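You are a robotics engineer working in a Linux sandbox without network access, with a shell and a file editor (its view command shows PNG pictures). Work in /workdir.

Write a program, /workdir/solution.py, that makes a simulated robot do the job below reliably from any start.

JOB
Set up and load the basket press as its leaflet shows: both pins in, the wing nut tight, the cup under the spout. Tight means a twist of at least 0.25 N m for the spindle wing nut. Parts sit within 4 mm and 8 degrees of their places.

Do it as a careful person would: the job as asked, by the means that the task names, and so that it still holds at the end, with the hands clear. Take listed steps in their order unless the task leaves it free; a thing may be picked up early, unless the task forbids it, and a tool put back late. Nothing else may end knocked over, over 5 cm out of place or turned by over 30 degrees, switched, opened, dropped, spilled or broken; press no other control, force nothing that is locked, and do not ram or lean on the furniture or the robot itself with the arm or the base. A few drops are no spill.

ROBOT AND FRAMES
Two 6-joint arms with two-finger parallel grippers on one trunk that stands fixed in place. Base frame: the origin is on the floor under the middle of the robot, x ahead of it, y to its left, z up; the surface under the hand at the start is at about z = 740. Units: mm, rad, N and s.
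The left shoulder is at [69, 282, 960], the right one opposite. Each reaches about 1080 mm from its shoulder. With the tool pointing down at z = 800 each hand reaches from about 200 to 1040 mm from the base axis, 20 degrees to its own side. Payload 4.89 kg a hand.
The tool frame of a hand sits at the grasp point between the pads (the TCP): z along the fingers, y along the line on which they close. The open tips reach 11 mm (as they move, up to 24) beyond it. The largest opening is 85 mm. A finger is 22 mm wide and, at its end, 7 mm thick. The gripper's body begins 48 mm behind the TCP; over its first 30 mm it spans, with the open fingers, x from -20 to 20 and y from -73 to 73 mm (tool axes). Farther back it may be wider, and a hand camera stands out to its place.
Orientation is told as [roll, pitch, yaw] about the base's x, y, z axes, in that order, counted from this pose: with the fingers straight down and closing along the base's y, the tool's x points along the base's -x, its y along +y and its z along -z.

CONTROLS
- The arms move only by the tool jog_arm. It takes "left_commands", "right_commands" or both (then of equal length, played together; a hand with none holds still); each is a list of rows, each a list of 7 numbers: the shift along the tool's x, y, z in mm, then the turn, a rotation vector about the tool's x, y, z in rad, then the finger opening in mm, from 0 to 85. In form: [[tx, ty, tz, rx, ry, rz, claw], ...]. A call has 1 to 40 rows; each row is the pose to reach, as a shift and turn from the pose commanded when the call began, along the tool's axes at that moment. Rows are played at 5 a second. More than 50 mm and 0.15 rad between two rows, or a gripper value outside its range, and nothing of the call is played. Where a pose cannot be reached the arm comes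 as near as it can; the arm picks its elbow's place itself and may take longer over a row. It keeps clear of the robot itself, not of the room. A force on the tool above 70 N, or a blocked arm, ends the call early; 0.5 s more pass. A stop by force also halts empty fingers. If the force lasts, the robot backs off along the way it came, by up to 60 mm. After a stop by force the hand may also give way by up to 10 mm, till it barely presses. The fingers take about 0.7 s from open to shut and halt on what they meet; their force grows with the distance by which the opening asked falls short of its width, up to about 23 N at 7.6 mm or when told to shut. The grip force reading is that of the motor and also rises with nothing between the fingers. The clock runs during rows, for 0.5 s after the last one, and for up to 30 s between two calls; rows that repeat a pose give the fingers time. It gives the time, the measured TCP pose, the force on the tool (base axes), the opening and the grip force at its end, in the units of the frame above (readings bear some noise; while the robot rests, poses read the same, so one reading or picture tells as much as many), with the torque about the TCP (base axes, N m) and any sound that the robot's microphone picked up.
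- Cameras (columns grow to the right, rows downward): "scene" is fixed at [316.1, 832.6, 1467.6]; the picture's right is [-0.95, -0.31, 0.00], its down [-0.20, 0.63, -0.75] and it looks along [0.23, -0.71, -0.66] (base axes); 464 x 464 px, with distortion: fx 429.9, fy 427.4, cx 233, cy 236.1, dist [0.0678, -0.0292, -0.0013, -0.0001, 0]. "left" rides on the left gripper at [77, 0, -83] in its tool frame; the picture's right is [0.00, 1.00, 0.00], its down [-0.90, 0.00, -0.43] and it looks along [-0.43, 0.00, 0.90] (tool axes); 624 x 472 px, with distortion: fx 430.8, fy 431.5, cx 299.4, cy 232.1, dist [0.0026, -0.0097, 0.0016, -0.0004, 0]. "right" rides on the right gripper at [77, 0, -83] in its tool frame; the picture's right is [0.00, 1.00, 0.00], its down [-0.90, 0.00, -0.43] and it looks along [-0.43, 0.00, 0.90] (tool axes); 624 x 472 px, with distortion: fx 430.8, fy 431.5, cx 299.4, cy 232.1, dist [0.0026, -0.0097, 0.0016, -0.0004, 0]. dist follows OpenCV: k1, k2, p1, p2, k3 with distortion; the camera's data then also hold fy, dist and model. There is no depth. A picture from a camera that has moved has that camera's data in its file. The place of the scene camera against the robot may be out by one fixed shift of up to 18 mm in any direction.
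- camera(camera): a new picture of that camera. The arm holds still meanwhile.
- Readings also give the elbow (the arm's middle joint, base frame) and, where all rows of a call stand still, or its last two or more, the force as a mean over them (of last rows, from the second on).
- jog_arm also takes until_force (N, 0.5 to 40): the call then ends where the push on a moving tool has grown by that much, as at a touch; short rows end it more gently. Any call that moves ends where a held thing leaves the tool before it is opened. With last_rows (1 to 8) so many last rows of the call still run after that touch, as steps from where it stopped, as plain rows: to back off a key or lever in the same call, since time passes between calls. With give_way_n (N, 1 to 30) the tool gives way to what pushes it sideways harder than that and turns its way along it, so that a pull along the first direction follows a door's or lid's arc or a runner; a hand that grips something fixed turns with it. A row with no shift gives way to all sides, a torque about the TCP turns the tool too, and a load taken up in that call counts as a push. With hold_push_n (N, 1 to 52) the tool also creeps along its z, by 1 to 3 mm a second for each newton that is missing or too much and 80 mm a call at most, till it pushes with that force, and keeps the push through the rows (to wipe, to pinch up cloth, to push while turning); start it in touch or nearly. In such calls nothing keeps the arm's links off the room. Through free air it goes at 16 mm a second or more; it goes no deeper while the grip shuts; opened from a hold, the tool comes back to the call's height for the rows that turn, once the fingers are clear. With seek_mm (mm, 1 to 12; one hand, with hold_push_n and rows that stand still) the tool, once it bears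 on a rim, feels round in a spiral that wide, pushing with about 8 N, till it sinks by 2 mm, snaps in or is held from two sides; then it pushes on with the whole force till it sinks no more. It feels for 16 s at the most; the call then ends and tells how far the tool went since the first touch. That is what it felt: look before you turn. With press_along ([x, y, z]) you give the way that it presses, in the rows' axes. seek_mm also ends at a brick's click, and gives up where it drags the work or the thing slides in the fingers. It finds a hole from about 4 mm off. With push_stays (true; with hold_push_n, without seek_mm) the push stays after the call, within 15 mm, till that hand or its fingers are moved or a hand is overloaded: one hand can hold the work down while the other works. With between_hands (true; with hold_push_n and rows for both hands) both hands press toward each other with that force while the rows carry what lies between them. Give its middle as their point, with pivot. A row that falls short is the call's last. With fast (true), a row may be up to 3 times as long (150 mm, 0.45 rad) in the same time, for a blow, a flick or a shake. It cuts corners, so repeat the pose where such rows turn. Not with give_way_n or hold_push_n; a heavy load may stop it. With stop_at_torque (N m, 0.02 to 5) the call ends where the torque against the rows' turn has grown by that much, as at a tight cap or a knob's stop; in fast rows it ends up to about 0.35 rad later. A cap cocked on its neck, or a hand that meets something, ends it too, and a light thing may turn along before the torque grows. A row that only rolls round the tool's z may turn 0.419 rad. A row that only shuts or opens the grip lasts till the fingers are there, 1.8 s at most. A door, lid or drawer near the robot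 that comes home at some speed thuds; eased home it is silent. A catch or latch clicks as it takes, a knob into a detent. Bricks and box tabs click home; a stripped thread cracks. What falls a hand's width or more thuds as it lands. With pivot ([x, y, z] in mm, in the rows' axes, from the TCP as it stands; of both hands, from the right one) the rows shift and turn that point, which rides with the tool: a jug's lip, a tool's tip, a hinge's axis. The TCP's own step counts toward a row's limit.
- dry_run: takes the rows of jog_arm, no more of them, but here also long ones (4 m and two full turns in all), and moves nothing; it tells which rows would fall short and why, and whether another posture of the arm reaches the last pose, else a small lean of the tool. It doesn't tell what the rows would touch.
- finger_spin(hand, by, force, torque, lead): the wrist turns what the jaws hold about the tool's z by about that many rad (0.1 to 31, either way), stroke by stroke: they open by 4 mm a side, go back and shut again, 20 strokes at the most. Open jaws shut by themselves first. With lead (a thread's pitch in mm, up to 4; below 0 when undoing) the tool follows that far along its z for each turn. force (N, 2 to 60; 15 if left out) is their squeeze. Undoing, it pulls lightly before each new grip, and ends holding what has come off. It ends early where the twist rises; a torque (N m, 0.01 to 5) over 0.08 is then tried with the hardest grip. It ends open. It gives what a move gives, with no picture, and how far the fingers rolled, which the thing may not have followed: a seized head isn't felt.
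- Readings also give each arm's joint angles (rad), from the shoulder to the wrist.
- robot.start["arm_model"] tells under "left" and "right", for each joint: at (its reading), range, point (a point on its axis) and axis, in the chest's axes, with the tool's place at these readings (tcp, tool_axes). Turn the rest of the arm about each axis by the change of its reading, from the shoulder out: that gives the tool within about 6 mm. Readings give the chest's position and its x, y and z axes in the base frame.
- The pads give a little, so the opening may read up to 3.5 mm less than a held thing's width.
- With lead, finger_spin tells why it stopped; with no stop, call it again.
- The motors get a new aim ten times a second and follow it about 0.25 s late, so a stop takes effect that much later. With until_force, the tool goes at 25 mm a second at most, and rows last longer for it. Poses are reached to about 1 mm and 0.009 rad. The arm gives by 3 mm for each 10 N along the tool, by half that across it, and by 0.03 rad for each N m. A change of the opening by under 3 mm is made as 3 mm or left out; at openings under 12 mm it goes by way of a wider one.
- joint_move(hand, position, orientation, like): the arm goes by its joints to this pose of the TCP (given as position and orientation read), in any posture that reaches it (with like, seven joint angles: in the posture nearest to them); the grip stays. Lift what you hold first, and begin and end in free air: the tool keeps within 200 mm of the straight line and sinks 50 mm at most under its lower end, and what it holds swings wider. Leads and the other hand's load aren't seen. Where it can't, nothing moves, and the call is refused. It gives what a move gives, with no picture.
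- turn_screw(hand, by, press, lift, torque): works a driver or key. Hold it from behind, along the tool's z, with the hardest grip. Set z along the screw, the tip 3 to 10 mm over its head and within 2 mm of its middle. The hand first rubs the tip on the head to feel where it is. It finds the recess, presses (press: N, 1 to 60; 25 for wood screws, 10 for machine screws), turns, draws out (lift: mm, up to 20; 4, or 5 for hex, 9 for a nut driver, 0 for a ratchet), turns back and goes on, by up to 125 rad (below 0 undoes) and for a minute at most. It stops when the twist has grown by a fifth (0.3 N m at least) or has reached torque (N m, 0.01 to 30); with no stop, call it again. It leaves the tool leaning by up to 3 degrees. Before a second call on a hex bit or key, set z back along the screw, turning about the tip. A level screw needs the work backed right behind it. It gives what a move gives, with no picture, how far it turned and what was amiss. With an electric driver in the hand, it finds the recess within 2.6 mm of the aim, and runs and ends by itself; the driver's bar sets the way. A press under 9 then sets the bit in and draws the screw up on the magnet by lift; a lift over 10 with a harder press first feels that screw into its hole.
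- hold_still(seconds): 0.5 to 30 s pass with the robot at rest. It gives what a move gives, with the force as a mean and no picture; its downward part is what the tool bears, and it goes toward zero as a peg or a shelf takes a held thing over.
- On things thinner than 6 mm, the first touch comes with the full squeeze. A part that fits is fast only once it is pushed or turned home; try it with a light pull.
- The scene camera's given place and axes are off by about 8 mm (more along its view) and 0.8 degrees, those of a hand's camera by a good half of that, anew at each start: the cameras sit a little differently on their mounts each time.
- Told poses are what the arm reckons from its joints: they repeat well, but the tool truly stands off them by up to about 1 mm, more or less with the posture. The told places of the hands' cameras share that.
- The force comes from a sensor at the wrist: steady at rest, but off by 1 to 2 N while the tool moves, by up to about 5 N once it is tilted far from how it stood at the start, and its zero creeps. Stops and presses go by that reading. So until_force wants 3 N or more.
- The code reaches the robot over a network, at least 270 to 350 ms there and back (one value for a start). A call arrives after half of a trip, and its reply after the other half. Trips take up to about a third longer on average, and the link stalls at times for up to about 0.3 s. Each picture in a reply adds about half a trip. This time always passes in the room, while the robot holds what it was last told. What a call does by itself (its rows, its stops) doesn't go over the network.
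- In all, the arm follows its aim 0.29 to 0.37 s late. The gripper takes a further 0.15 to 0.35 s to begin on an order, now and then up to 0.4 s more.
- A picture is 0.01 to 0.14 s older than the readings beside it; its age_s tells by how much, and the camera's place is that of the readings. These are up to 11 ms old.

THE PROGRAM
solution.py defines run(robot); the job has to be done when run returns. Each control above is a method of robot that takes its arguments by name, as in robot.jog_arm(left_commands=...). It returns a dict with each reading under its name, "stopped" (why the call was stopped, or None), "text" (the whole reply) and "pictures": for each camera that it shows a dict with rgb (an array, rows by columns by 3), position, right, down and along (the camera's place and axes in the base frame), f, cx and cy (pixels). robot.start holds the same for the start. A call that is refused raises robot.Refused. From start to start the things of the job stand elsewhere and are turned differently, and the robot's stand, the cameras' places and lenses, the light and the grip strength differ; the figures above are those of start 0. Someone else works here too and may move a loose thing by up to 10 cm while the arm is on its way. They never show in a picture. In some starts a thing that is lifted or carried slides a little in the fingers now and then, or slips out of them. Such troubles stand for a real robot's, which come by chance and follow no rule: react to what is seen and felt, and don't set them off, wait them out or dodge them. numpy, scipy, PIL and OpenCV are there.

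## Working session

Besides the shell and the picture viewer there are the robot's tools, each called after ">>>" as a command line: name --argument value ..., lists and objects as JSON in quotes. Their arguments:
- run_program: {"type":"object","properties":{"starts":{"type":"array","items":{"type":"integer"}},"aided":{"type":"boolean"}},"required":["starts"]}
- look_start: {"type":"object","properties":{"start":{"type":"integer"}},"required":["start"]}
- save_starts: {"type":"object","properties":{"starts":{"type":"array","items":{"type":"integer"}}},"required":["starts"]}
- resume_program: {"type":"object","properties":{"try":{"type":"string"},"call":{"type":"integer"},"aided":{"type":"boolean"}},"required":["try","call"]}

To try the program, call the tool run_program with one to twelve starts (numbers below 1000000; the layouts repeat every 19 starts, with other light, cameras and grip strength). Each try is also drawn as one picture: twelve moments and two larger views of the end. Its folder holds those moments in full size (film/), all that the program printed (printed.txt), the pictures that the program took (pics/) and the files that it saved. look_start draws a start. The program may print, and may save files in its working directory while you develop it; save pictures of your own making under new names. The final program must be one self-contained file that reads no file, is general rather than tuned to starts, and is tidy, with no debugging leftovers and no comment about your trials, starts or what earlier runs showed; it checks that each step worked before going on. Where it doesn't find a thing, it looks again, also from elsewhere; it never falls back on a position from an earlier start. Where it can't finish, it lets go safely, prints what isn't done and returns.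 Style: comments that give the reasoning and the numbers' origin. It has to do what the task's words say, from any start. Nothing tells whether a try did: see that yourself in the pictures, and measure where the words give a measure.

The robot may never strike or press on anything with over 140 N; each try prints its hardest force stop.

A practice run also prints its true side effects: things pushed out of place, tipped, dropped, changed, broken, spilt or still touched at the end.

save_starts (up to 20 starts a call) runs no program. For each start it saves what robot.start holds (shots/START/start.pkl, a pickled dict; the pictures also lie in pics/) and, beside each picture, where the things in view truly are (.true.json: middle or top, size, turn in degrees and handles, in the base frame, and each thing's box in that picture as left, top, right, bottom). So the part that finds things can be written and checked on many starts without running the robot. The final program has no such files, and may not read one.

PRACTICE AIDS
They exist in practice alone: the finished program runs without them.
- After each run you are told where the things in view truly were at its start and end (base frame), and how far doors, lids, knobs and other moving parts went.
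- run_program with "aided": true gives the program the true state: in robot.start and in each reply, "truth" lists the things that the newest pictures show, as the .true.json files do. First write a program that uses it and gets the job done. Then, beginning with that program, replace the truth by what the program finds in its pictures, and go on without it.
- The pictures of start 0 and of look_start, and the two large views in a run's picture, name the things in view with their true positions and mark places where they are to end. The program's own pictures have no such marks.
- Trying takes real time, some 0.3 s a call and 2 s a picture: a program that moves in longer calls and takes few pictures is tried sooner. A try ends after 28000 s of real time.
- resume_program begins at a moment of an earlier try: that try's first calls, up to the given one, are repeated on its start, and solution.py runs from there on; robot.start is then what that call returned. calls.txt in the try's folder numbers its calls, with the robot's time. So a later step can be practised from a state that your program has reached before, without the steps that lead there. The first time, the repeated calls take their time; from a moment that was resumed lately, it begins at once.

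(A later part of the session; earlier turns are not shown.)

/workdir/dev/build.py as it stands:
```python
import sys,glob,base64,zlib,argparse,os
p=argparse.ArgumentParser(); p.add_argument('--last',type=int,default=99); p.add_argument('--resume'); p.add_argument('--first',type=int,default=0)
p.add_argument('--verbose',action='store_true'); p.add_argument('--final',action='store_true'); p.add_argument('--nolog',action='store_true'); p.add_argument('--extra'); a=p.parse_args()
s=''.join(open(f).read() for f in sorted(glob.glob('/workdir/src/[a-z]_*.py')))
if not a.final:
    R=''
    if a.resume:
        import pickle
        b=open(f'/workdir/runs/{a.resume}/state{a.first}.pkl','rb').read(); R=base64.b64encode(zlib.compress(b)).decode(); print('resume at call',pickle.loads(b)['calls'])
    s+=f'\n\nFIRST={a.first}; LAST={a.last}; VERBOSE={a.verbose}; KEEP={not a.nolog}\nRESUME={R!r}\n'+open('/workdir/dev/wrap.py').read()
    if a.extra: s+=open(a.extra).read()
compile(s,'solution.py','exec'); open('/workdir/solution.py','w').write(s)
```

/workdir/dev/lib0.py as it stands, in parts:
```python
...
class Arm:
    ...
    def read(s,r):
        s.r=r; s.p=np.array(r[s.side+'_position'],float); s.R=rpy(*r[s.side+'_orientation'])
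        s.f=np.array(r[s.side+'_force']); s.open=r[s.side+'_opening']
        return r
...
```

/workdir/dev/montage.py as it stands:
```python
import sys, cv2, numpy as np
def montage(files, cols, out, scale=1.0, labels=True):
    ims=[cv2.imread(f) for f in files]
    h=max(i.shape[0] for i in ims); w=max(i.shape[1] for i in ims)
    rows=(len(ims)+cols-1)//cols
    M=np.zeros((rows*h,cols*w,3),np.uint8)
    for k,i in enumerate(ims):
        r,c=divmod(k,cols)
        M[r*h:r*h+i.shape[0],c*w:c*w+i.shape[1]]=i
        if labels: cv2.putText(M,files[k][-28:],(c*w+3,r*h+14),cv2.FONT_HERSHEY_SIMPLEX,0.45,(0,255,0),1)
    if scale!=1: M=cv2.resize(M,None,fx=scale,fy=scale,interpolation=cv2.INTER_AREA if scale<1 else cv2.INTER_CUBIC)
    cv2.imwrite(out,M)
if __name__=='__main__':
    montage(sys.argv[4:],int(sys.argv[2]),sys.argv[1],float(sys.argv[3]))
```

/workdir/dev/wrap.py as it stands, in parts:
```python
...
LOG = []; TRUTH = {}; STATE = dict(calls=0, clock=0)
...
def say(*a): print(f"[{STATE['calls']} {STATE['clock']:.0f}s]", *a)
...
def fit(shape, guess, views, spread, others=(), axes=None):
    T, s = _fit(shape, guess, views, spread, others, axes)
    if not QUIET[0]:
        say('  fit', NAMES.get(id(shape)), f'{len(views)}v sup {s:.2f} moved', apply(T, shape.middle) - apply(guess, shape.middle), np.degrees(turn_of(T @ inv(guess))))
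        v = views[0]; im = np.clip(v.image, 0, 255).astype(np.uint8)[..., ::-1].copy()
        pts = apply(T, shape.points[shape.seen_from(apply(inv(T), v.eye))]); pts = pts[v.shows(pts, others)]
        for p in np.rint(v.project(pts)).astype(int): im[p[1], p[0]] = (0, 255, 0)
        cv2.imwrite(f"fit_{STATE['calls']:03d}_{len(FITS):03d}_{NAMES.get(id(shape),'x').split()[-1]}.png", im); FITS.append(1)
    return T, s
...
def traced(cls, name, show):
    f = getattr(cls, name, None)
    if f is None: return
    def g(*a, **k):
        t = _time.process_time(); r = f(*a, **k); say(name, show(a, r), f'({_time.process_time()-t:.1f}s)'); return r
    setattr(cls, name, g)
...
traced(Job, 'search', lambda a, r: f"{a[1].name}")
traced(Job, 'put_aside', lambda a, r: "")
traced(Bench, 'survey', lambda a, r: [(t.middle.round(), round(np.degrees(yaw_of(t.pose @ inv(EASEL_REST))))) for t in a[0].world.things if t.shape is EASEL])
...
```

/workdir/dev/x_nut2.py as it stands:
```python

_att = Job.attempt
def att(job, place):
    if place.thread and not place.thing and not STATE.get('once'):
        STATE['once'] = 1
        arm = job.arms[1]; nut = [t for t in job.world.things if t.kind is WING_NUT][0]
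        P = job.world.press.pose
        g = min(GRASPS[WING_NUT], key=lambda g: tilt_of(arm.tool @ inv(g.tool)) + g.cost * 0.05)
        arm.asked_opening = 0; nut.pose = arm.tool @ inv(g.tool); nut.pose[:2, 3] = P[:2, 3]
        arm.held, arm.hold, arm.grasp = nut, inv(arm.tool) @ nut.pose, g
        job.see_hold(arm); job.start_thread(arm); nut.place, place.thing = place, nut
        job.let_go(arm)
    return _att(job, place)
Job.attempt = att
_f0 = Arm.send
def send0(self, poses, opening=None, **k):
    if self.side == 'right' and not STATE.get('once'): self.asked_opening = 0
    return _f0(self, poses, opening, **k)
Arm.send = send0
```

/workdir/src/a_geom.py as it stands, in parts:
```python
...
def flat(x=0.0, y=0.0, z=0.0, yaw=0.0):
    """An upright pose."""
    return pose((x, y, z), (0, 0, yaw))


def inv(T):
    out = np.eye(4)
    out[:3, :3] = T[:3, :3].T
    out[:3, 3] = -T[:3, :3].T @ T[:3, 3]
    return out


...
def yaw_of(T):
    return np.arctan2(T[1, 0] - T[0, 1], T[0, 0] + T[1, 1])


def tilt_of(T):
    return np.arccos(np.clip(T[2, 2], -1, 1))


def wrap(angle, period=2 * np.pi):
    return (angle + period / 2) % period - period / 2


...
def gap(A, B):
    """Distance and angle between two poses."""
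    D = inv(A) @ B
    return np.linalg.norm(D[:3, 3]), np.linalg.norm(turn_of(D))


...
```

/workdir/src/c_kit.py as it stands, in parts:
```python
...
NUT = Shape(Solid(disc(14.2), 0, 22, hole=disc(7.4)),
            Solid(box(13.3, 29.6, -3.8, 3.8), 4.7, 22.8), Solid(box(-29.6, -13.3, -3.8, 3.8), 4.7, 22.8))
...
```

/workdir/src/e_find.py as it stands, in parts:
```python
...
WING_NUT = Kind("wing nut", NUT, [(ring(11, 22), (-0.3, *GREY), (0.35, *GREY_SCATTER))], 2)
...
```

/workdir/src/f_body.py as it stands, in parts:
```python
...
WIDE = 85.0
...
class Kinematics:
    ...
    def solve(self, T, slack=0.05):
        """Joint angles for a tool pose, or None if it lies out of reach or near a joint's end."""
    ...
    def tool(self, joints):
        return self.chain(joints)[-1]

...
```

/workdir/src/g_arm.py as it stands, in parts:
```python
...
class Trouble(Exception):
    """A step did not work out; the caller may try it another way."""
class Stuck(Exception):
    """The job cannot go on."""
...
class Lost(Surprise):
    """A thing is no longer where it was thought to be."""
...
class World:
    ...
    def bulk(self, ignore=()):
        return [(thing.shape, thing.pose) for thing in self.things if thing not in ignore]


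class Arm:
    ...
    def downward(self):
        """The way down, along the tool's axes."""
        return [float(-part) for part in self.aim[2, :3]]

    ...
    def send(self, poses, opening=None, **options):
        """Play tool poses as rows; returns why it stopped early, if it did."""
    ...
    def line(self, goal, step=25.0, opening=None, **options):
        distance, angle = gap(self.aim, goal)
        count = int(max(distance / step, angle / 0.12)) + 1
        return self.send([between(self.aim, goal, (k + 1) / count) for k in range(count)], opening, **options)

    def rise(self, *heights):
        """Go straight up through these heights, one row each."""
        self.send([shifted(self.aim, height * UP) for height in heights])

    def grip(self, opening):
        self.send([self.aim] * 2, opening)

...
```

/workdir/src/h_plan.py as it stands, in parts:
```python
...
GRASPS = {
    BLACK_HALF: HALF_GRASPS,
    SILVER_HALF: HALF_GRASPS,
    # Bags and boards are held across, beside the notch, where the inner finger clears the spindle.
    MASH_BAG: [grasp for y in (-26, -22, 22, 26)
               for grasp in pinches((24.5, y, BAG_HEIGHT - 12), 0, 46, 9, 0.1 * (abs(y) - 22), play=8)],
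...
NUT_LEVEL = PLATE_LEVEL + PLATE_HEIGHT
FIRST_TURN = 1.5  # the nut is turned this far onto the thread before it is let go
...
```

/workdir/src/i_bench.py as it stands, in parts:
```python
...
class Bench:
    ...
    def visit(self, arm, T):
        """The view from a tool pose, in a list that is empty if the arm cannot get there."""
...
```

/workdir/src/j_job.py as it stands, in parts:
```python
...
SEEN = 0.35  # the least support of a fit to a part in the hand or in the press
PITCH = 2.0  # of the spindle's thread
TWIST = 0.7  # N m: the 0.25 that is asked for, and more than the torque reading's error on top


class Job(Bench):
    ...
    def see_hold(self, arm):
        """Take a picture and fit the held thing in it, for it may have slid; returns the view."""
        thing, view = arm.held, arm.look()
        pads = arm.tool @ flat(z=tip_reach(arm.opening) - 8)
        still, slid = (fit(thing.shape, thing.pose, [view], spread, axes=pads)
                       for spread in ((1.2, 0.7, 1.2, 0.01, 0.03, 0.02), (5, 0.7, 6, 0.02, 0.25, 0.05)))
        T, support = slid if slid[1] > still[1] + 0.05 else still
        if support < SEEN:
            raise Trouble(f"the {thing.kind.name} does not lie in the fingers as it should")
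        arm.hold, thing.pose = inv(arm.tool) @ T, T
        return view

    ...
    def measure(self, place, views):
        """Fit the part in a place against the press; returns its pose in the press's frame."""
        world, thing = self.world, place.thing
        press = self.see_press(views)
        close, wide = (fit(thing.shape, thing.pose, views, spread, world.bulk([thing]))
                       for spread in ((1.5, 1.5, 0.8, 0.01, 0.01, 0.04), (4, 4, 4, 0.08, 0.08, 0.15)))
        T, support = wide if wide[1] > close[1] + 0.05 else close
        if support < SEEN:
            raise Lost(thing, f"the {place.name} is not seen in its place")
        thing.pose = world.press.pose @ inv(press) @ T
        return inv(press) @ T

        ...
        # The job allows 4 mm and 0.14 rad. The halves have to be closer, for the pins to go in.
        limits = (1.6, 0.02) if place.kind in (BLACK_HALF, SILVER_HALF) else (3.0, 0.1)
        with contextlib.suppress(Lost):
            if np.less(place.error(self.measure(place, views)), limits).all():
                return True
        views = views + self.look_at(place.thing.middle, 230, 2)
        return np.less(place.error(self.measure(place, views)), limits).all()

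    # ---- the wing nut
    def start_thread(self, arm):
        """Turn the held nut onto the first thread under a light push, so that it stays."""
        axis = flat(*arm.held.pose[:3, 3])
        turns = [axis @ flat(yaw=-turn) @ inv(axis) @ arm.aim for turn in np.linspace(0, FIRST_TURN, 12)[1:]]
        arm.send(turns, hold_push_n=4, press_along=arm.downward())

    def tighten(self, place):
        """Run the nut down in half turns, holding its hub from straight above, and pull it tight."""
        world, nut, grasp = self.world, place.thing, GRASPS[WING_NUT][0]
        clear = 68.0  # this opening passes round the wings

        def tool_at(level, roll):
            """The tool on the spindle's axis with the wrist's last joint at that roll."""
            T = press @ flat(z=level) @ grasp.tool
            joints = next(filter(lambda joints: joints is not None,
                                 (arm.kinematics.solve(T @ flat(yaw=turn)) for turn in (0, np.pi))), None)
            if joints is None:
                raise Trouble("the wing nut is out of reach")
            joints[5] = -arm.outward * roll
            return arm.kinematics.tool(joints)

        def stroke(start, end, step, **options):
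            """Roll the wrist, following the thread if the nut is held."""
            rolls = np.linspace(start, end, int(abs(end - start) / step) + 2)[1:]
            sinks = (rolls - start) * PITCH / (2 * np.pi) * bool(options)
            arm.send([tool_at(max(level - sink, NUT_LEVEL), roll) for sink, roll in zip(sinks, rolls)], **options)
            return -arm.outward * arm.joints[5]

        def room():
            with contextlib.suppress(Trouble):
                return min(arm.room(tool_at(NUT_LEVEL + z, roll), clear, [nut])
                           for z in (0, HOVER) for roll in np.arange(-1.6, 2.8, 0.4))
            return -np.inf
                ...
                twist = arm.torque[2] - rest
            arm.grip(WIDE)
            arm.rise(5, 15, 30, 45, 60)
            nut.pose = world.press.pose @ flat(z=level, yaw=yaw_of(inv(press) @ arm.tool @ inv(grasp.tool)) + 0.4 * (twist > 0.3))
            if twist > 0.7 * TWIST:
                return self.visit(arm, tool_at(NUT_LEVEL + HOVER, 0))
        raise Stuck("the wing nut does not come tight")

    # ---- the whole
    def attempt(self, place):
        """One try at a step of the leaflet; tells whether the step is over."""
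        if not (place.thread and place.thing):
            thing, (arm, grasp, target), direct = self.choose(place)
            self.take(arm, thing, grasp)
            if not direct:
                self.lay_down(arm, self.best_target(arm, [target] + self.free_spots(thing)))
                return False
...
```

>>> resume_program --try "010_start3" --call 310 --aided true

```text
start 3: the program ran to its end; ended at 1025 s after 102 calls; force stops 0; side effects: none; picture: runs/013_start3/film.png
truly, at the start (base frame, mm): black-hooped basket half middle [710.0, 289.0, 776.0], turned -89.0 degrees; silver-hooped basket half middle [533.0, 288.0, 776.0], turned 116.0 degrees; basket pin middle [835.0, -265.0, 747.0], turned -126.0 degrees; mash bag middle [409.0, 196.0, 766.0], turned 99.0 degrees; half-moon board middle [658.0, -96.0, 747.0], turned -35.0 degrees; press block middle [450.0, 78.0, 753.0], turned 0.0 degrees; basket pin middle [535.0, -111.0, 747.0], turned -167.0 degrees; mash bag middle [336.0, 462.0, 766.0], turned -68.0 degrees; half-moon board middle [414.0, -173.0, 747.0], turned 24.0 degrees; press block middle [419.0, -29.0, 753.0], turned -20.0 degrees; thrust plate middle [543.0, -199.0, 751.0], turned -107.0 degrees; must cup middle [561.0, 500.0, 761.0], turned 62.0 degrees; spindle wing nut middle [895.0, -111.0, 752.0], turned 87.0 degrees; star nut middle [639.0, 575.0, 750.0], turned -90.0 degrees; thrust collar middle [577.0, 575.0, 744.0], turned -90.0 degrees; press leaflet middle [860.0, 162.0, 873.0], turned -89.0 degrees
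truly, at the end (base frame, mm): black-hooped basket half middle [661.0, 110.0, 842.0], turned -90.0 degrees; silver-hooped basket half middle [609.0, 110.0, 842.0], turned 90.0 degrees; basket pin middle [635.0, 187.0, 860.0], turned 46.0 degrees; half-moon board middle [661.0, 112.0, 865.0], turned -89.0 degrees; press block middle [636.0, 131.0, 885.0], turned -90.0 degrees; basket pin middle [636.0, 33.0, 860.0], turned -150.0 degrees; half-moon board middle [609.0, 112.0, 865.0], turned 88.0 degrees; press block middle [634.0, 90.0, 885.0], turned 90.0 degrees; thrust plate middle [635.0, 110.0, 909.0], turned -107.0 degrees; must cup middle [561.0, 500.0, 761.0], turned 62.0 degrees; spindle wing nut middle [635.0, 110.0, 932.0], turned -70.0 degrees; siphon leaflet middle [571.0, -510.0, 873.0], turned 90.0 degrees; thrust collar middle [495.0, 575.0, 744.0], turned -90.0 degrees; filter plate middle [475.0, 700.0, 746.0], turned -90.0 degrees
.2  0.1] T [ 0.01 -0.07  0.  ] op 27.8 36.5 stopped in row 4 (right hand): the torque grew by the amount asked; th
[383 988s]     jog_arm right 3 {} [635.3 109.7 948. ] F [0.3 0.2 0.4] T [0.   0.19 0.14] op 27.8 37.3 
[384 990s]     jog_arm right 2 {} [635.3 109.7 948. ] F [ 0.3 -0.1  0.2] T [ 0.01  0.04 -0.01] op 85.1 0.1 
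[385 993s]     jog_arm right 5 {} [ 635.2  109.8 1007.5] F [ 0.   0.2 -0.3] T [-0.03  0.   -0.02] op 85.1 0.1 
[386 996s]     jog_arm right 9 {} [ 636.8  109.7 1032.7] F [ 0.1  0.1 -0.4] T [-0.01  0.02 -0.01] op 85.1 0.0 
[387 996s]   fit press 1v sup 0.68 moved [ 1.79 -0.6  -0.09] [-0.    0.    0.08]
[387 996s]   fit wing nut 1v sup 0.40 moved [ 3.1  -0.8  -0.05] [-0.01  0.06  0.46]
[387 996s]   fit wing nut 1v sup 0.41 moved [ 3.48 -0.61 -1.15] [-0.36  0.31  1.81]
[387 996s] measure wing nut [ 1.3  -0.24  0.05] [ 0.03  0.05 82.3 ] err 1.3mm 0.1deg TRUE [635.0, 110.0, 932.0] yaw -63.0 tilt 0 (0.2s)
[387 996s]   fit press 1v sup 0.69 moved [ 1.79 -0.61 -0.09] [-0.    0.    0.08]
[388 999s]     jog_arm right 8 {} [636.5 109.2 987.9] F [ 0.5 -0.1  0.2] T [0.01 0.07 0.  ] op 68.5 0.0 
[389 1002s]     jog_arm right 9 {'until_force': 6} [636.9 109.5 947.7] F [ 0.   0.3 -0.2] T [-0.05  0.01  0.  ] op 68.5 0.1 
[390 1004s]     jog_arm right 2 {} [635.2 110.  948. ] F [-5.3 -0.9  1.7] T [-0.03  0.15  0.13] op 27.8 36.8 
[391 1005s]     jog_arm right 7 {'stop_at_torque': 0.12} [635.1 110.2 948. ] F [0.  0.4 0.1] T [ 0.02  0.09 -0.01] op 26.6 36.5 stopped in row 2 (right hand): the torque grew by the amount asked; th
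[392 1007s]     jog_arm right 2 {} [635.2 110.2 948. ] F [0.  0.2 0. ] T [-0.03 -0.01  0.  ] op 68.1 0.1 
[393 1010s]     jog_arm right 2 {} [635.2 110.2 948. ] F [0.  0.  0.1] T [-0.05 -0.17  0.08] op 26.6 36.9 
[394 1012s]     jog_arm right 29 {'stop_at_torque': 0.7} [635.1 110.1 948. ] F [0.  0.7 0. ] T [-0.04  0.07  0.  ] op 27.8 36.8 stopped in row 6 (right hand): the torque grew by the amount asked; th
[395 1014s]     jog_arm right 3 {} [635.1 110.1 948. ] F [0.8 0.7 0.2] T [0.05 0.25 0.07] op 27.8 36.5 
[396 1016s]     jog_arm right 2 {} [635.1 110.1 948. ] F [0.5 0.  0. ] T [-0.01  0.07 -0.01] op 84.7 0.1 
[397 1018s]     jog_arm right 5 {} [ 634.7  110.  1008.1] F [-0.1 -0.1 -0.2] T [-0.01 -0.01 -0.02] op 84.7 0.1 
Stopped: the wing nut does not come tight
[398 1025s]     jog_arm right 29 {} [ 340.7 -600.5 1139. ] F [ 0.5  0.6 -0.1] T [-0.08  0.08  0.  ] op 84.7 0.0 
Not done: wing nut, cup
[398 1025s] end, real 254s cpu 3s
```

```bash
cd /workdir && cut -c1-190 runs/013_start3/printed.txt | sed 's/jog_arm right//' | grep -v "2 {} \[" | head -90
```

```text
[297 780s]     jog_arm left 1 {} [ 340.8  600.3 1138.5] F [ 1.1  0.  -1.1] T [0.01 0.17 0.  ] op 85.1 0.0 
[297 780s] ===== 11 wing nut real 1s
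[298 780s]   fit wing nut 1v sup 0.38 moved [ 1.73 -1.5   1.07] [0.19 0.14 0.01]
[298 780s]   fit wing nut 1v sup 0.46 moved [ 3.7  -1.7  -0.42] [ 0.45  0.3  -0.42]
[298 780s] see_hold [638.49 108.26 944.18] slide [-3.72 -2.3   1.23] [-0.36  0.3   0.5 ] TRUE [634.0, 111.0, 946.0] yaw -3.0 tilt 0 (0.1s)
[299 784s]      11 {'hold_push_n': 4, 'press_along': [0.20943782636787733, 0.008800278887704974, 0.9777823643213235]} [635.2 111.6 960.8] F [-13.4 -10.7   2. ] T [-0.28 -0.05  0
[301 788s]      5 {} [ 638.8  114.1 1020.6] F [-0.1  0.7 -0.5] T [-0.12 -0.02 -0.03] op 35.1 0.1 
[302 793s]      19 {} [ 638.3  112.9 1032.2] F [-0.1  0.4 -0.6] T [-0.05 -0.02 -0.01] op 85.1 0.2 
[303 793s]   fit press 1v sup 0.64 moved [ 1.98 -0.9  -0.1 ] [-0.   -0.    0.09]
[303 793s]   fit wing nut 1v sup 0.29 moved [-0.07 -2.41  0.02] [ 0.03 -0.02  0.42]
[303 793s]   fit wing nut 1v sup 0.61 moved [ 5.07  2.91 -0.39] [-0.18  0.65 -4.19]
[303 793s] measure wing nut [ 1.31 -0.2  10.48] [ 0.9   0.64 89.83] err 10.6mm 1.0deg TRUE [635.0, 110.0, 943.0] yaw -90.0 tilt 0 (0.2s)
[303 793s]   fit press 1v sup 0.65 moved [ 1.97 -0.91 -0.1 ] [-0.   -0.    0.09]
[304 797s]      9 {} [638.6 110.2 998. ] F [-1.1  0.1 -0.2] T [ 0.   -0.16  0.  ] op 68.5 0.1 
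[305 800s]      9 {'until_force': 6} [638.5 110.2 957.9] F [ 0.   0.2 -0.1] T [-0.02  0.   -0.01] op 68.5 0.1 
[307 804s]      7 {'stop_at_torque': 0.12} [635.3 109.7 957.7] F [-9.3 -4.7  3. ] T [0.01 0.19 0.04] op 28.1 37.1 
[309 809s]      8 {} [638.5 110.4 957.1] F [-0.2 -0.2 -0.3] T [ 0.03 -0.05 -0.01] op 68.5 0.1 
[311 815s]      8 {'stop_at_torque': 0.12} [634.7 110.9 956.4] F [-12.8  -2.    0.9] T [0.24 0.15 0.02] op 28.1 37.2 
[313 820s]      8 {} [638.7 110.4 956.3] F [-0.2  0.1 -0.1] T [-0.01 -0.04 -0.01] op 68.5 0.1 
[315 826s]      8 {'stop_at_torque': 0.12} [634.6 110.9 955.6] F [-13.   -0.9   2.8] T [0.04 0.15 0.02] op 28.1 36.8 
[317 831s]      8 {} [638.8 110.1 954.8] F [-0.2  0.4  0.2] T [-0.05 -0.03 -0.01] op 68.5 0.1 
[319 836s]      8 {'stop_at_torque': 0.12} [634.9 110.6 954.2] F [-10.6  -0.9   1.1] T [0.02 0.1  0.04] op 27.8 37.0 
[321 841s]      8 {} [638.8 110.4 954. ] F [ 0.4 -0.5  0. ] T [0.07 0.06 0.  ] op 68.8 0.0 
[323 847s]      8 {'stop_at_torque': 0.12} [636.  108.7 953.4] F [-9.7 -5.5  1. ] T [0.06 0.07 0.05] op 25.9 37.5 
[325 852s]      8 {} [638.9 110.1 953.2] F [-0.2 -0.2 -0.5] T [ 0.01 -0.03 -0.01] op 67.7 0.1 
[327 857s]      8 {'stop_at_torque': 0.12} [634.2 111.3 952.8] F [-13.5  -2.1   2.1] T [0.32 0.09 0.02] op 25.9 36.9 
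[329 862s]      8 {} [638.9 110.1 951.7] F [0.1 0.  0.5] T [0.   0.01 0.  ] op 68.5 0.0 
[331 868s]      8 {'stop_at_torque': 0.12} [634.4 111.1 951.2] F [-13.3  -1.3   0.1] T [0.23 0.1  0.01] op 25.5 37.0 
[333 873s]      8 {} [638.9 110.2 951. ] F [-0.7  0.2  0. ] T [-0.03 -0.09 -0.01] op 68.5 0.0 
[335 877s]      8 {'stop_at_torque': 0.12} [634.4 111.1 950.6] F [-13.9  -2.3   1.7] T [0.26 0.15 0.01] op 25.9 36.9 
[337 882s]      8 {} [638.7 110.2 950. ] F [0.1 0.2 0. ] T [-0.03  0.03  0.01] op 68.8 0.0 
[339 887s]      8 {'stop_at_torque': 0.12} [634.4 110.9 949.7] F [-14.3  -2.3  -0.1] T [0.3  0.08 0.02] op 25.9 37.2 
[341 892s]      8 {} [638.9 109.9 948.9] F [0.  0.2 0.2] T [-0.04  0.    0.  ] op 68.5 0.0 
[343 897s]      8 {'stop_at_torque': 0.12} [634.2 111.2 948.6] F [-13.2  -0.8   1.2] T [0.15 0.15 0.02] op 25.9 37.2 
[345 902s]      8 {} [638.8 110.3 948. ] F [-0.1  0.1 -0.3] T [-0.03 -0.01  0.  ] op 68.5 0.0 
[347 907s]      8 {'stop_at_torque': 0.12} [634.1 111.1 947.6] F [-13.4  -1.3   0.6] T [0.25 0.13 0.02] op 25.9 36.2 
[349 912s]      8 {} [638.7 110.  947.4] F [ 0.2  0.1 -0.2] T [-0.03  0.03  0.  ] op 68.5 0.0 
[351 918s]      8 {'stop_at_torque': 0.12} [634.4 111.1 946.9] F [-13.6   0.    0.7] T [0.26 0.13 0.02] op 25.9 36.8 
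[353 923s]      8 {} [638.6 110.3 947.7] F [0.3 0.2 0.2] T [-0.02  0.05 -0.01] op 68.5 0.1 
[355 926s]      8 {'stop_at_torque': 0.12} [635.1 109.8 947.6] F [-2.1  1.5  0.2] T [-0.13  0.21 -0.63] op 26.6 37.2 stopped in row 3 (right hand): the torque grew by the amount
[358 933s]      29 {'stop_at_torque': 0.7} [635.4 107.3 948.1] F [-0.3  0.5  0. ] T [-0.07  0.08  0.07] op 25.9 36.8 stopped in row 8 (right hand): the torque grew by the amount
[359 934s]      3 {} [635.4 107.3 948.1] F [-0.9 -0.7  1.3] T [-0.16  0.34  0.32] op 25.9 37.4 
[361 939s]      5 {} [ 635.7  107.5 1007.5] F [-0.3  0.3 -0.6] T [-0.05 -0.05 -0.03] op 85.1 0.0 
[362 942s]      11 {} [ 637.3  108.9 1032.3] F [ 0.2  0.2 -0.4] T [-0.03  0.03 -0.01] op 85.1 0.0 
[363 942s]   fit press 1v sup 0.68 moved [ 1.88 -0.76 -0.1 ] [-0.   -0.    0.09]
[363 942s]   fit wing nut 1v sup 0.64 moved [ 3.29 -0.94 -0.09] [-0.04  0.14  0.63]
[363 942s]   fit wing nut 1v sup 0.69 moved [ 3.58 -0.77 -1.27] [-0.76  1.64  1.84]
[363 942s] measure wing nut [ 1.38 -0.24  0.01] [  0.12   0.12 122.45] err 1.4mm 0.1deg TRUE [635.0, 110.0, 932.0] yaw -56.0 tilt 0 (0.2s)
[363 942s]   fit press 1v sup 0.68 moved [ 1.89 -0.75 -0.09] [-0.   -0.    0.09]
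[364 946s]      14 {} [637.1 109.  987.7] F [ 0.4  0.2 -0.1] T [-0.04  0.06  0.01] op 68.5 0.1 
[365 949s]      8 {'until_force': 6} [637.3 109.3 948.1] F [-0.3 -0.2  0.1] T [ 0.02 -0.04  0.  ] op 68.5 0.0 
[367 952s]      8 {'stop_at_torque': 0.12} [636.1 108.5 948.2] F [-1.1 -0.5  0. ] T [ 0.02 -0.04 -0.37] op 28.1 36.2 stopped in row 2 (right hand): the torque grew by the amount
[370 962s]      29 {'stop_at_torque': 0.7} [635.2 109.9 948.2] F [-0.6  1.2  0.4] T [-0.04 -0.03 -0.03] op 27.8 36.7 stopped in row 18 (right hand): the torque grew by the amoun
[371 964s]      3 {} [635.2 110.  948.2] F [-0.7  1.3  0.5] T [ 0.   -0.23  0.09] op 27.8 36.3 
[373 967s]      5 {} [ 634.9  109.7 1008.2] F [-0.4  0.  -0.4] T [ 0.   -0.06 -0.01] op 85.1 0.1 
[374 970s]      10 {} [ 636.9  108.7 1032.8] F [ 0.1 -0.2  0. ] T [ 0.03  0.01 -0.01] op 85.1 0.0 
[375 970s]   fit press 1v sup 0.69 moved [ 1.7  -0.72 -0.12] [-0.    0.    0.09]
[375 970s]   fit wing nut 1v sup 0.40 moved [ 3.05 -1.04 -0.11] [-0.02  0.06 -0.24]
[375 970s]   fit wing nut 1v sup 0.40 moved [ 3.31 -0.9  -1.08] [-0.7   0.48  0.18]
[375 970s] measure wing nut [ 1.34 -0.36  0.02] [ 0.03  0.06 87.55] err 1.4mm 0.1deg TRUE [635.0, 110.0, 932.0] yaw -58.0 tilt 0 (0.2s)
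[375 970s]   fit press 1v sup 0.68 moved [ 1.7  -0.73 -0.12] [-0.    0.    0.09]
[376 974s]      8 {} [637.  108.8 987.4] F [0.1 0.2 0.3] T [-0.04  0.01  0.  ] op 68.5 0.1 
[377 977s]      8 {'until_force': 6} [636.8 109.  947.6] F [0.4 0.3 0.4] T [-0.04  0.06  0.01] op 68.5 0.1 
[379 980s]      7 {'stop_at_torque': 0.12} [635.2 109.4 948.1] F [-1.2  0.7  0.4] T [-0.03 -0.04 -0.04] op 26.6 36.0 stopped in row 2 (right hand): the torque grew by the amount
[382 987s]      29 {'stop_at_torque': 0.7} [635.3 109.7 948. ] F [-0.2  0.2  0.1] T [ 0.01 -0.07  0.  ] op 27.8 36.5 stopped in row 4 (right hand): the torque grew by the amount
[383 988s]      3 {} [635.3 109.7 948. ] F [0.3 0.2 0.4] T [0.   0.19 0.14] op 27.8 37.3 
[385 993s]      5 {} [ 635.2  109.8 1007.5] F [ 0.   0.2 -0.3] T [-0.03  0.   -0.02] op 85.1 0.1 
[386 996s]      9 {} [ 636.8  109.7 1032.7] F [ 0.1  0.1 -0.4] T [-0.01  0.02 -0.01] op 85.1 0.0 
[387 996s]   fit press 1v sup 0.68 moved [ 1.79 -0.6  -0.09] [-0.    0.    0.08]
[387 996s]   fit wing nut 1v sup 0.40 moved [ 3.1  -0.8  -0.05] [-0.01  0.06  0.46]
[387 996s]   fit wing nut 1v sup 0.41 moved [ 3.48 -0.61 -1.15] [-0.36  0.31  1.81]
[387 996s] measure wing nut [ 1.3  -0.24  0.05] [ 0.03  0.05 82.3 ] err 1.3mm 0.1deg TRUE [635.0, 110.0, 932.0] yaw -63.0 tilt 0 (0.2s)
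[387 996s]   fit press 1v sup 0.69 moved [ 1.79 -0.61 -0.09] [-0.    0.    0.08]
[388 999s]      8 {} [636.5 109.2 987.9] F [ 0.5 -0.1  0.2] T [0.01 0.07 0.  ] op 68.5 0.0 
[389 1002s]      9 {'until_force': 6} [636.9 109.5 947.7] F [ 0.   0.3 -0.2] T [-0.05  0.01  0.  ] op 68.5 0.1 
[391 1005s]      7 {'stop_at_torque': 0.12} [635.1 110.2 948. ] F [0.  0.4 0.1] T [ 0.02  0.09 -0.01] op 26.6 36.5 stopped in row 2 (right hand): the torque grew by the amount a
[394 1012s]      29 {'stop_at_torque': 0.7} [635.1 110.1 948. ] F [0.  0.7 0. ] T [-0.04  0.07  0.  ] op 27.8 36.8 stopped in row 6 (right hand): the torque grew by the amount a
[395 1014s]      3 {} [635.1 110.1 948. ] F [0.8 0.7 0.2] T [0.05 0.25 0.07] op 27.8 36.5 
[397 1018s]      5 {} [ 634.7  110.  1008.1] F [-0.1 -0.1 -0.2] T [-0.01 -0.01 -0.02] op 84.7 0.1 
Stopped: the wing nut does not come tight
[398 1025s]      29 {} [ 340.7 -600.5 1139. ] F [ 0.5  0.6 -0.1] T [-0.08  0.08  0.  ] op 84.7 0.0 
Not done: wing nut, cup
[398 1025s] end, real 254s cpu 3s
```

```bash
cd /workdir && ls runs/013_start3/*.png; python dev/montage.py view/a.png 2 1 runs/013_start3/fit_298_001* runs/013_start3/fit_303_004* runs/013_start3/fit_363_008* runs/013_start3/fit_375_011*
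```

```text
runs/013_start3/film.png
runs/013_start3/fit_298_000_nut.png
runs/013_start3/fit_298_001_nut.png
runs/013_start3/fit_303_002_press.png
runs/013_start3/fit_303_003_nut.png
runs/013_start3/fit_303_004_nut.png
runs/013_start3/fit_303_005_press.png
runs/013_start3/fit_363_006_press.png
runs/013_start3/fit_363_007_nut.png
runs/013_start3/fit_363_008_nut.png
runs/013_start3/fit_363_009_press.png
runs/013_start3/fit_375_010_press.png
runs/013_start3/fit_375_011_nut.png
runs/013_start3/fit_375_012_nut.png
runs/013_start3/fit_375_013_press.png
runs/013_start3/fit_387_014_press.png
runs/013_start3/fit_387_015_nut.png
runs/013_start3/fit_387_016_nut.png
runs/013_start3/fit_387_017_press.png
```

View /workdir/view/a.png

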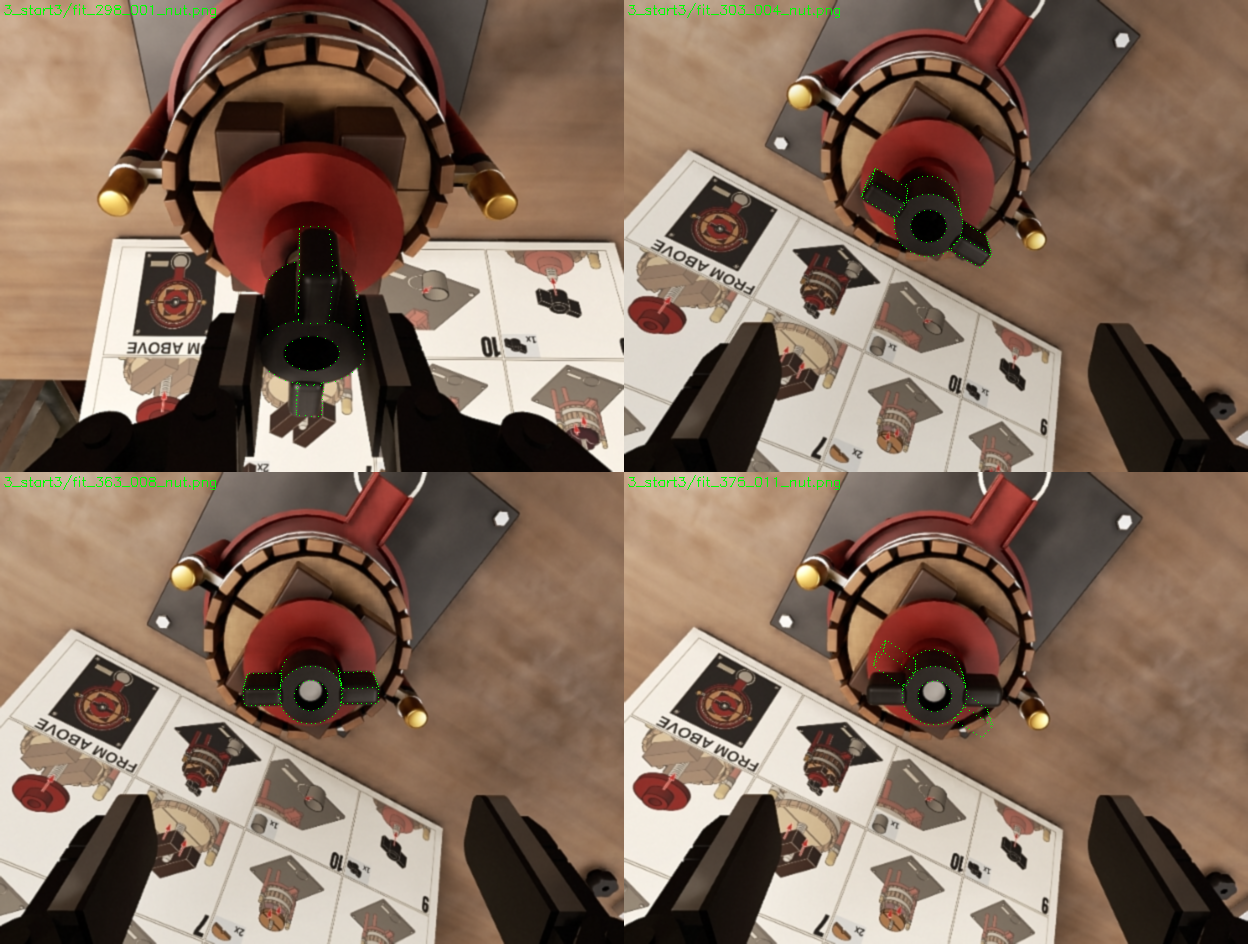

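```bash
cd /workdir && python - <<'EOF'
p='/workdir/src/j_job.py'; s=open(p).read()
a=s.index('    # ---- the wing nut'); b=s.index('    # ---- the whole')
s=s[:a]+'''    # ---- the wing nut
    def start_thread(self, arm):
        """Turn the held nut onto the first thread under a light push, so that it stays."""
        axis = self.world.press.pose
        turns = [axis @ flat(yaw=-turn) @ inv(axis) @ arm.aim for turn in np.linspace(0, FIRST_TURN, 12)[1:]]
        arm.send(turns, hold_push_n=4, press_along=arm.downward())

    def tighten(self, place):
        """Run the nut down and pull it tight; returns views of it."""
        nut = place.thing
        wrenches = [Wrench(arm, nut) for arm in sorted(self.arms, key=lambda arm: gap(arm.tool, nut.pose)[0])]
        wrench = next((wrench for wrench in wrenches if wrench.room() > 1), None)
        if wrench is None:
            raise Stuck("there is no room to turn the wing nut")
        tight = False
        for _ in range(4):
            views = self.visit(wrench.arm, wrench.tool_at(NUT_LEVEL + HOVER, 0))
            if tight:
                return views
            seen = self.measure(place, views)
            if np.hypot(*seen[:2, 3]) > 3.5 or tilt_of(seen) > 0.12:
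                raise Trouble("the wing nut is not square on the spindle")
            tight = wrench.screw_down(seen)
        raise Stuck("the wing nut does not come tight")

'''+s[b:]
s=s.replace('''PITCH = 2.0  # of the spindle's thread
TWIST = 0.7  # N m: the 0.25 that is asked for, and more than the torque reading's error on top

''','''

class Wrench:
    """A hand that works the nut from straight above, holding its hub between the wings."""
    PITCH = 2.0
    CLEAR = 68.0  # this opening passes round the wings
    TWIST = 0.6  # N m: the 0.25 that is asked for, and twice the reading's chatter on top

    def __init__(self, arm, nut):
        self.arm, self.nut, self.hold = arm, nut, GRASPS[WING_NUT][0].tool
        self.level, self.roll = NUT_LEVEL, 0.0  # the nut's height, and the wrist's last joint

    def tool_at(self, level, roll):
        arm = self.arm
        for turn in (0, np.pi):
            joints = arm.kinematics.solve(arm.world.press.pose @ flat(z=level, yaw=turn) @ self.hold)
            if joints is not None:
                return arm.kinematics.tool(np.r_[joints[:5], -arm.outward * roll])
        raise Trouble("the wing nut is out of reach")

    def room(self):
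        try:
            return min(self.arm.room(self.tool_at(NUT_LEVEL + height, roll), self.CLEAR, [self.nut])
                       for height in (0, HOVER) for roll in np.arange(-1.6, 2.9, 0.4))
        except Trouble:
            return -np.inf

    def rolled(self, end):
        """Rolls from the present one to end; a row that only rolls may take 0.419 rad."""
        return np.linspace(self.roll, end, int(abs(end - self.roll) / 0.4) + 2)[1:]

    def stroke(self):
        """Up to half a turn with the nut; tells whether the twist rose."""
        def level(roll):
            return max(self.level - (roll - self.roll) * self.PITCH / (2 * np.pi), NUT_LEVEL)

        arm = self.arm
        arm.grip(0)
        stopped = arm.send([self.tool_at(level(roll), roll) for roll in self.rolled(np.pi / 2)], stop_at_torque=0.12)
        reached = -arm.outward * arm.joints[5] if stopped else np.pi / 2
        self.level, self.roll = level(reached), reached
        return bool(stopped)

    def pull_tight(self):
        """Turn on in small steps, each held still for a steady reading; tells whether it got tight.

        The hub slips in the pads till the wings bear on the fingers, some 0.45 rad on.
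        """
        arm, twists = self.arm, [0.0]
        while self.roll < 2.85 and min(twists[-2:]) < self.TWIST:
            self.roll += 0.05 if twists[-1] > self.TWIST / 2 else 0.1
            arm.send([self.tool_at(self.level, self.roll)] * 4)
            twists.append(arm.torque[2])
        arm.grip(WIDE)
        arm.send([arm.aim] * 3)
        return min(twists[-2:]) - arm.torque[2] > 0.8 * self.TWIST

    def screw_down(self, seen):
        """Work the nut from where it is seen, in the press's frame; tells whether it got tight."""
        arm, press = self.arm, self.arm.world.press.pose
        self.level = max(seen[2, 3], NUT_LEVEL)
        self.roll = wrap(yaw_of(inv(self.tool_at(self.level, 0)) @ press @ seen @ self.hold), np.pi)
        arm.line(self.tool_at(self.level + 40, self.roll), opening=self.CLEAR)
        tight = False
        if not arm.line(self.tool_at(self.level, self.roll), step=5, until_force=6):
            for _ in range(int(2 * (self.level - NUT_LEVEL) / self.PITCH) + 5):
                if self.stroke():
                    tight = self.pull_tight()
                    break
                arm.grip(self.CLEAR)
                arm.send([self.tool_at(self.level, roll) for roll in self.rolled(-np.pi / 2)])
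                self.roll = -np.pi / 2
        arm.rise(5, 15, 30, 45, 60)
        self.nut.pose = press @ flat(z=self.level)
        return tight

''')
a=s.index("        close, wide = (fit(thing.shape"); b=s.index("        if support < SEEN:\n            raise Lost(thing, f\"the {place.name} is not seen")
s=s[:a]+'''        turns = np.arange(10) * np.pi / 10 if place.thread else [0.0]  # the nut's wings may point anywhere
        close, wide = (max((fit(thing.shape, thing.pose @ flat(yaw=turn), views, spread, world.bulk([thing]))
                            for turn in turns), key=lambda pair: pair[1])
                       for spread in ((1.5, 1.5, 0.8, 0.01, 0.01, 0.04), (4, 4, 4, 0.08, 0.08, 0.15)))
        T, support = wide if wide[1] > close[1] + 0.05 else close
'''+s[b:]
open(p,'w').write(s)
p='/workdir/dev/wrap.py'; s=open(p).read()
s=s.replace("traced(Job, 'put_aside'","traced(Wrench, 'pull_tight', lambda a, r: f'{r} level {a[0].level:.1f} ' + str([l[2][a[0].arm.side + '_wrist_torque'][2] for l in LOG[-14:]]))\ntraced(Job, 'put_aside'")
s=s.replace("    if not QUIET[0]:\n        say('  fit'","    if not QUIET[0] and not (shape is NUT and s < 0.5 and len(others)):\n        say('  fit'")
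open(p,'w').write(s)
EOF
python dev/build.py --resume 010_start3 --first 11 --verbose --extra dev/x_nut2.py
```

```text
resume at call 296
```

>>> resume_program --try "010_start3" --call 310 --aided true

```text
start 3: the program ran to its end; ended at 1006 s after 92 calls; force stops 0; side effects: none; picture: runs/014_start3/film.png
truly, at the start (base frame, mm): black-hooped basket half middle [710.0, 289.0, 776.0], turned -89.0 degrees; silver-hooped basket half middle [533.0, 288.0, 776.0], turned 116.0 degrees; basket pin middle [835.0, -265.0, 747.0], turned -126.0 degrees; mash bag middle [409.0, 196.0, 766.0], turned 99.0 degrees; half-moon board middle [658.0, -96.0, 747.0], turned -35.0 degrees; press block middle [450.0, 78.0, 753.0], turned 0.0 degrees; basket pin middle [535.0, -111.0, 747.0], turned -167.0 degrees; mash bag middle [336.0, 462.0, 766.0], turned -68.0 degrees; half-moon board middle [414.0, -173.0, 747.0], turned 24.0 degrees; press block middle [419.0, -29.0, 753.0], turned -20.0 degrees; thrust plate middle [543.0, -199.0, 751.0], turned -107.0 degrees; must cup middle [561.0, 500.0, 761.0], turned 62.0 degrees; spindle wing nut middle [895.0, -111.0, 752.0], turned 87.0 degrees; star nut middle [639.0, 575.0, 750.0], turned -90.0 degrees; thrust collar middle [577.0, 575.0, 744.0], turned -90.0 degrees; press leaflet middle [860.0, 162.0, 873.0], turned -89.0 degrees
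truly, at the end (base frame, mm): black-hooped basket half middle [661.0, 110.0, 842.0], turned -90.0 degrees; silver-hooped basket half middle [609.0, 110.0, 842.0], turned 90.0 degrees; basket pin middle [635.0, 187.0, 860.0], turned 46.0 degrees; mash bag middle [610.0, 110.0, 832.0], turned 85.0 degrees; half-moon board middle [661.0, 112.0, 865.0], turned -89.0 degrees; press block middle [635.0, 131.0, 885.0], turned -90.0 degrees; basket pin middle [636.0, 33.0, 860.0], turned -150.0 degrees; half-moon board middle [609.0, 112.0, 865.0], turned 88.0 degrees; press block middle [634.0, 90.0, 885.0], turned 90.0 degrees; thrust plate middle [635.0, 110.0, 909.0], turned -107.0 degrees; must cup middle [518.0, 111.0, 769.0], turned 137.0 degrees; spindle wing nut middle [635.0, 110.0, 932.0], turned -53.0 degrees; siphon leaflet middle [571.0, -510.0, 873.0], turned 90.0 degrees; thrust collar middle [495.0, 575.0, 744.0], turned -90.0 degrees; filter plate middle [475.0, 700.0, 746.0], turned -90.0 degrees
8] [-0.27  0.17  0.37]
[375 974s] see_hold [502.63 110.17 975.27] slide [ 0.32 -0.72  0.68] [ 0.12 -0.   -0.07] TRUE [503.0, 110.0, 976.0] yaw 137.0 tilt 0 (0.1s)
[375 974s]   fit press 1v sup 0.61 moved [-0.3   0.11  0.01] [ 0.  0. -0.]
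[376 976s]     jog_arm left 1 {} [502.6 111.  999.4] F [ 0.9  0.5 -1.1] T [-0.07  0.13 -0.02] op 47.7 36.8 
[377 985s]     jog_arm left 40 {'until_force': 6} [502.2 110.7 802.1] F [ 1.1 -0.7 -1.8] T [0.09 0.13 0.01] op 47.7 36.1 
[378 986s]     jog_arm left 1 {'until_force': 6} [502.2 110.9 798. ] F [ 1.3  0.3 -1.7] T [-0.05  0.15 -0.01] op 47.7 36.1 
[379 986s]   fit cup 1v sup 0.64 moved [ 0.07 -0.11  0.24] [-0.16 -0.05  0.09]
[379 986s]   fit cup 1v sup 0.64 moved [ 0.03 -0.14  0.26] [-0.25 -0.01  0.24]
[379 986s] see_hold [503.17 109.87 772.7 ] slide [ 0.21 -0.75  0.46] [ 0.24 -0.09 -0.19] TRUE [504.0, 110.0, 774.0] yaw 137.0 tilt 0 (0.1s)
[379 986s]   fit press 1v sup 0.51 moved [-0.47  0.63  0.58] [ 0.    0.   -0.02]
[380 988s]     jog_arm left 1 {} [502.1 111.7 797.8] F [ 0.7  0.  -2.3] T [-0.01  0.06  0.  ] op 47.7 36.2 
[381 989s]     jog_arm left 1 {'until_force': 5} [501.5 111.8 796.2] F [ 1.3 -0.1 -2.1] T [-0.01  0.16  0.  ] op 47.7 36.5 
[382 992s]     jog_arm left 8 {'until_force': 5} [516.9 111.5 795.8] F [ 0.3 -0.1 -2. ] T [ 0.01  0.02 -0.01] op 47.7 36.7 
[383 993s]     jog_arm left 5 {'until_force': 4} [516.8 111.3 793.5] F [ 0.9 -0.5 -0.9] T [0.05 0.09 0.  ] op 47.7 36.1 stopped in row 4 (left hand): the force on the tool changed by as much
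[383 993s] touch_down 1.55 force [ 0.9 -0.5 -0.9] (0.0s)
[383 993s] seat cup True (0.0s)
[384 995s]     jog_arm left 2 {} [516.7 111.3 793.5] F [ 0.8 -0.1 -1.4] T [ 0.    0.1  -0.01] op 54.0 0.0 
[385 998s]     jog_arm left 10 {} [517.  111.7 975.3] F [ 1.9  0.  -1.5] T [-0.01  0.24 -0.04] op 54.0 0.1 
[386 1000s]     jog_arm left 4 {} [496.1 116.6 896.2] F [ 1.2  0.  -0.7] T [ 0.    0.17 -0.01] op 85.1 0.0 
[387 1000s]   fit press 1v sup 0.69 moved [-0.19 -0.31  0.13] [0. 0. 0.]
[387 1000s]   fit cup 1v sup 0.73 moved [0.16 0.59 1.11] [ 0.07 -0.12 -0.09]
[387 1000s]   fit cup 1v sup 0.78 moved [-0.51  1.02  2.4 ] [ 0.69 -0.28  1.76]
[387 1000s] measure cup [-0.23  1.58  2.27] [ 0.41 -0.69 76.76] err 2.6mm 0.7deg TRUE [518.0, 111.0, 769.0] yaw 137.0 tilt 0 (0.2s)
[387 1000s] sits cup True (0.2s)
[388 1006s]     jog_arm left 19 {} [ 339.2  599.4 1140.1] F [ 0.7 -0.4 -1.4] T [0.06 0.12 0.  ] op 85.1 0.1 
The press is set up and loaded.
[388 1006s] end, real 245s cpu 8s
```

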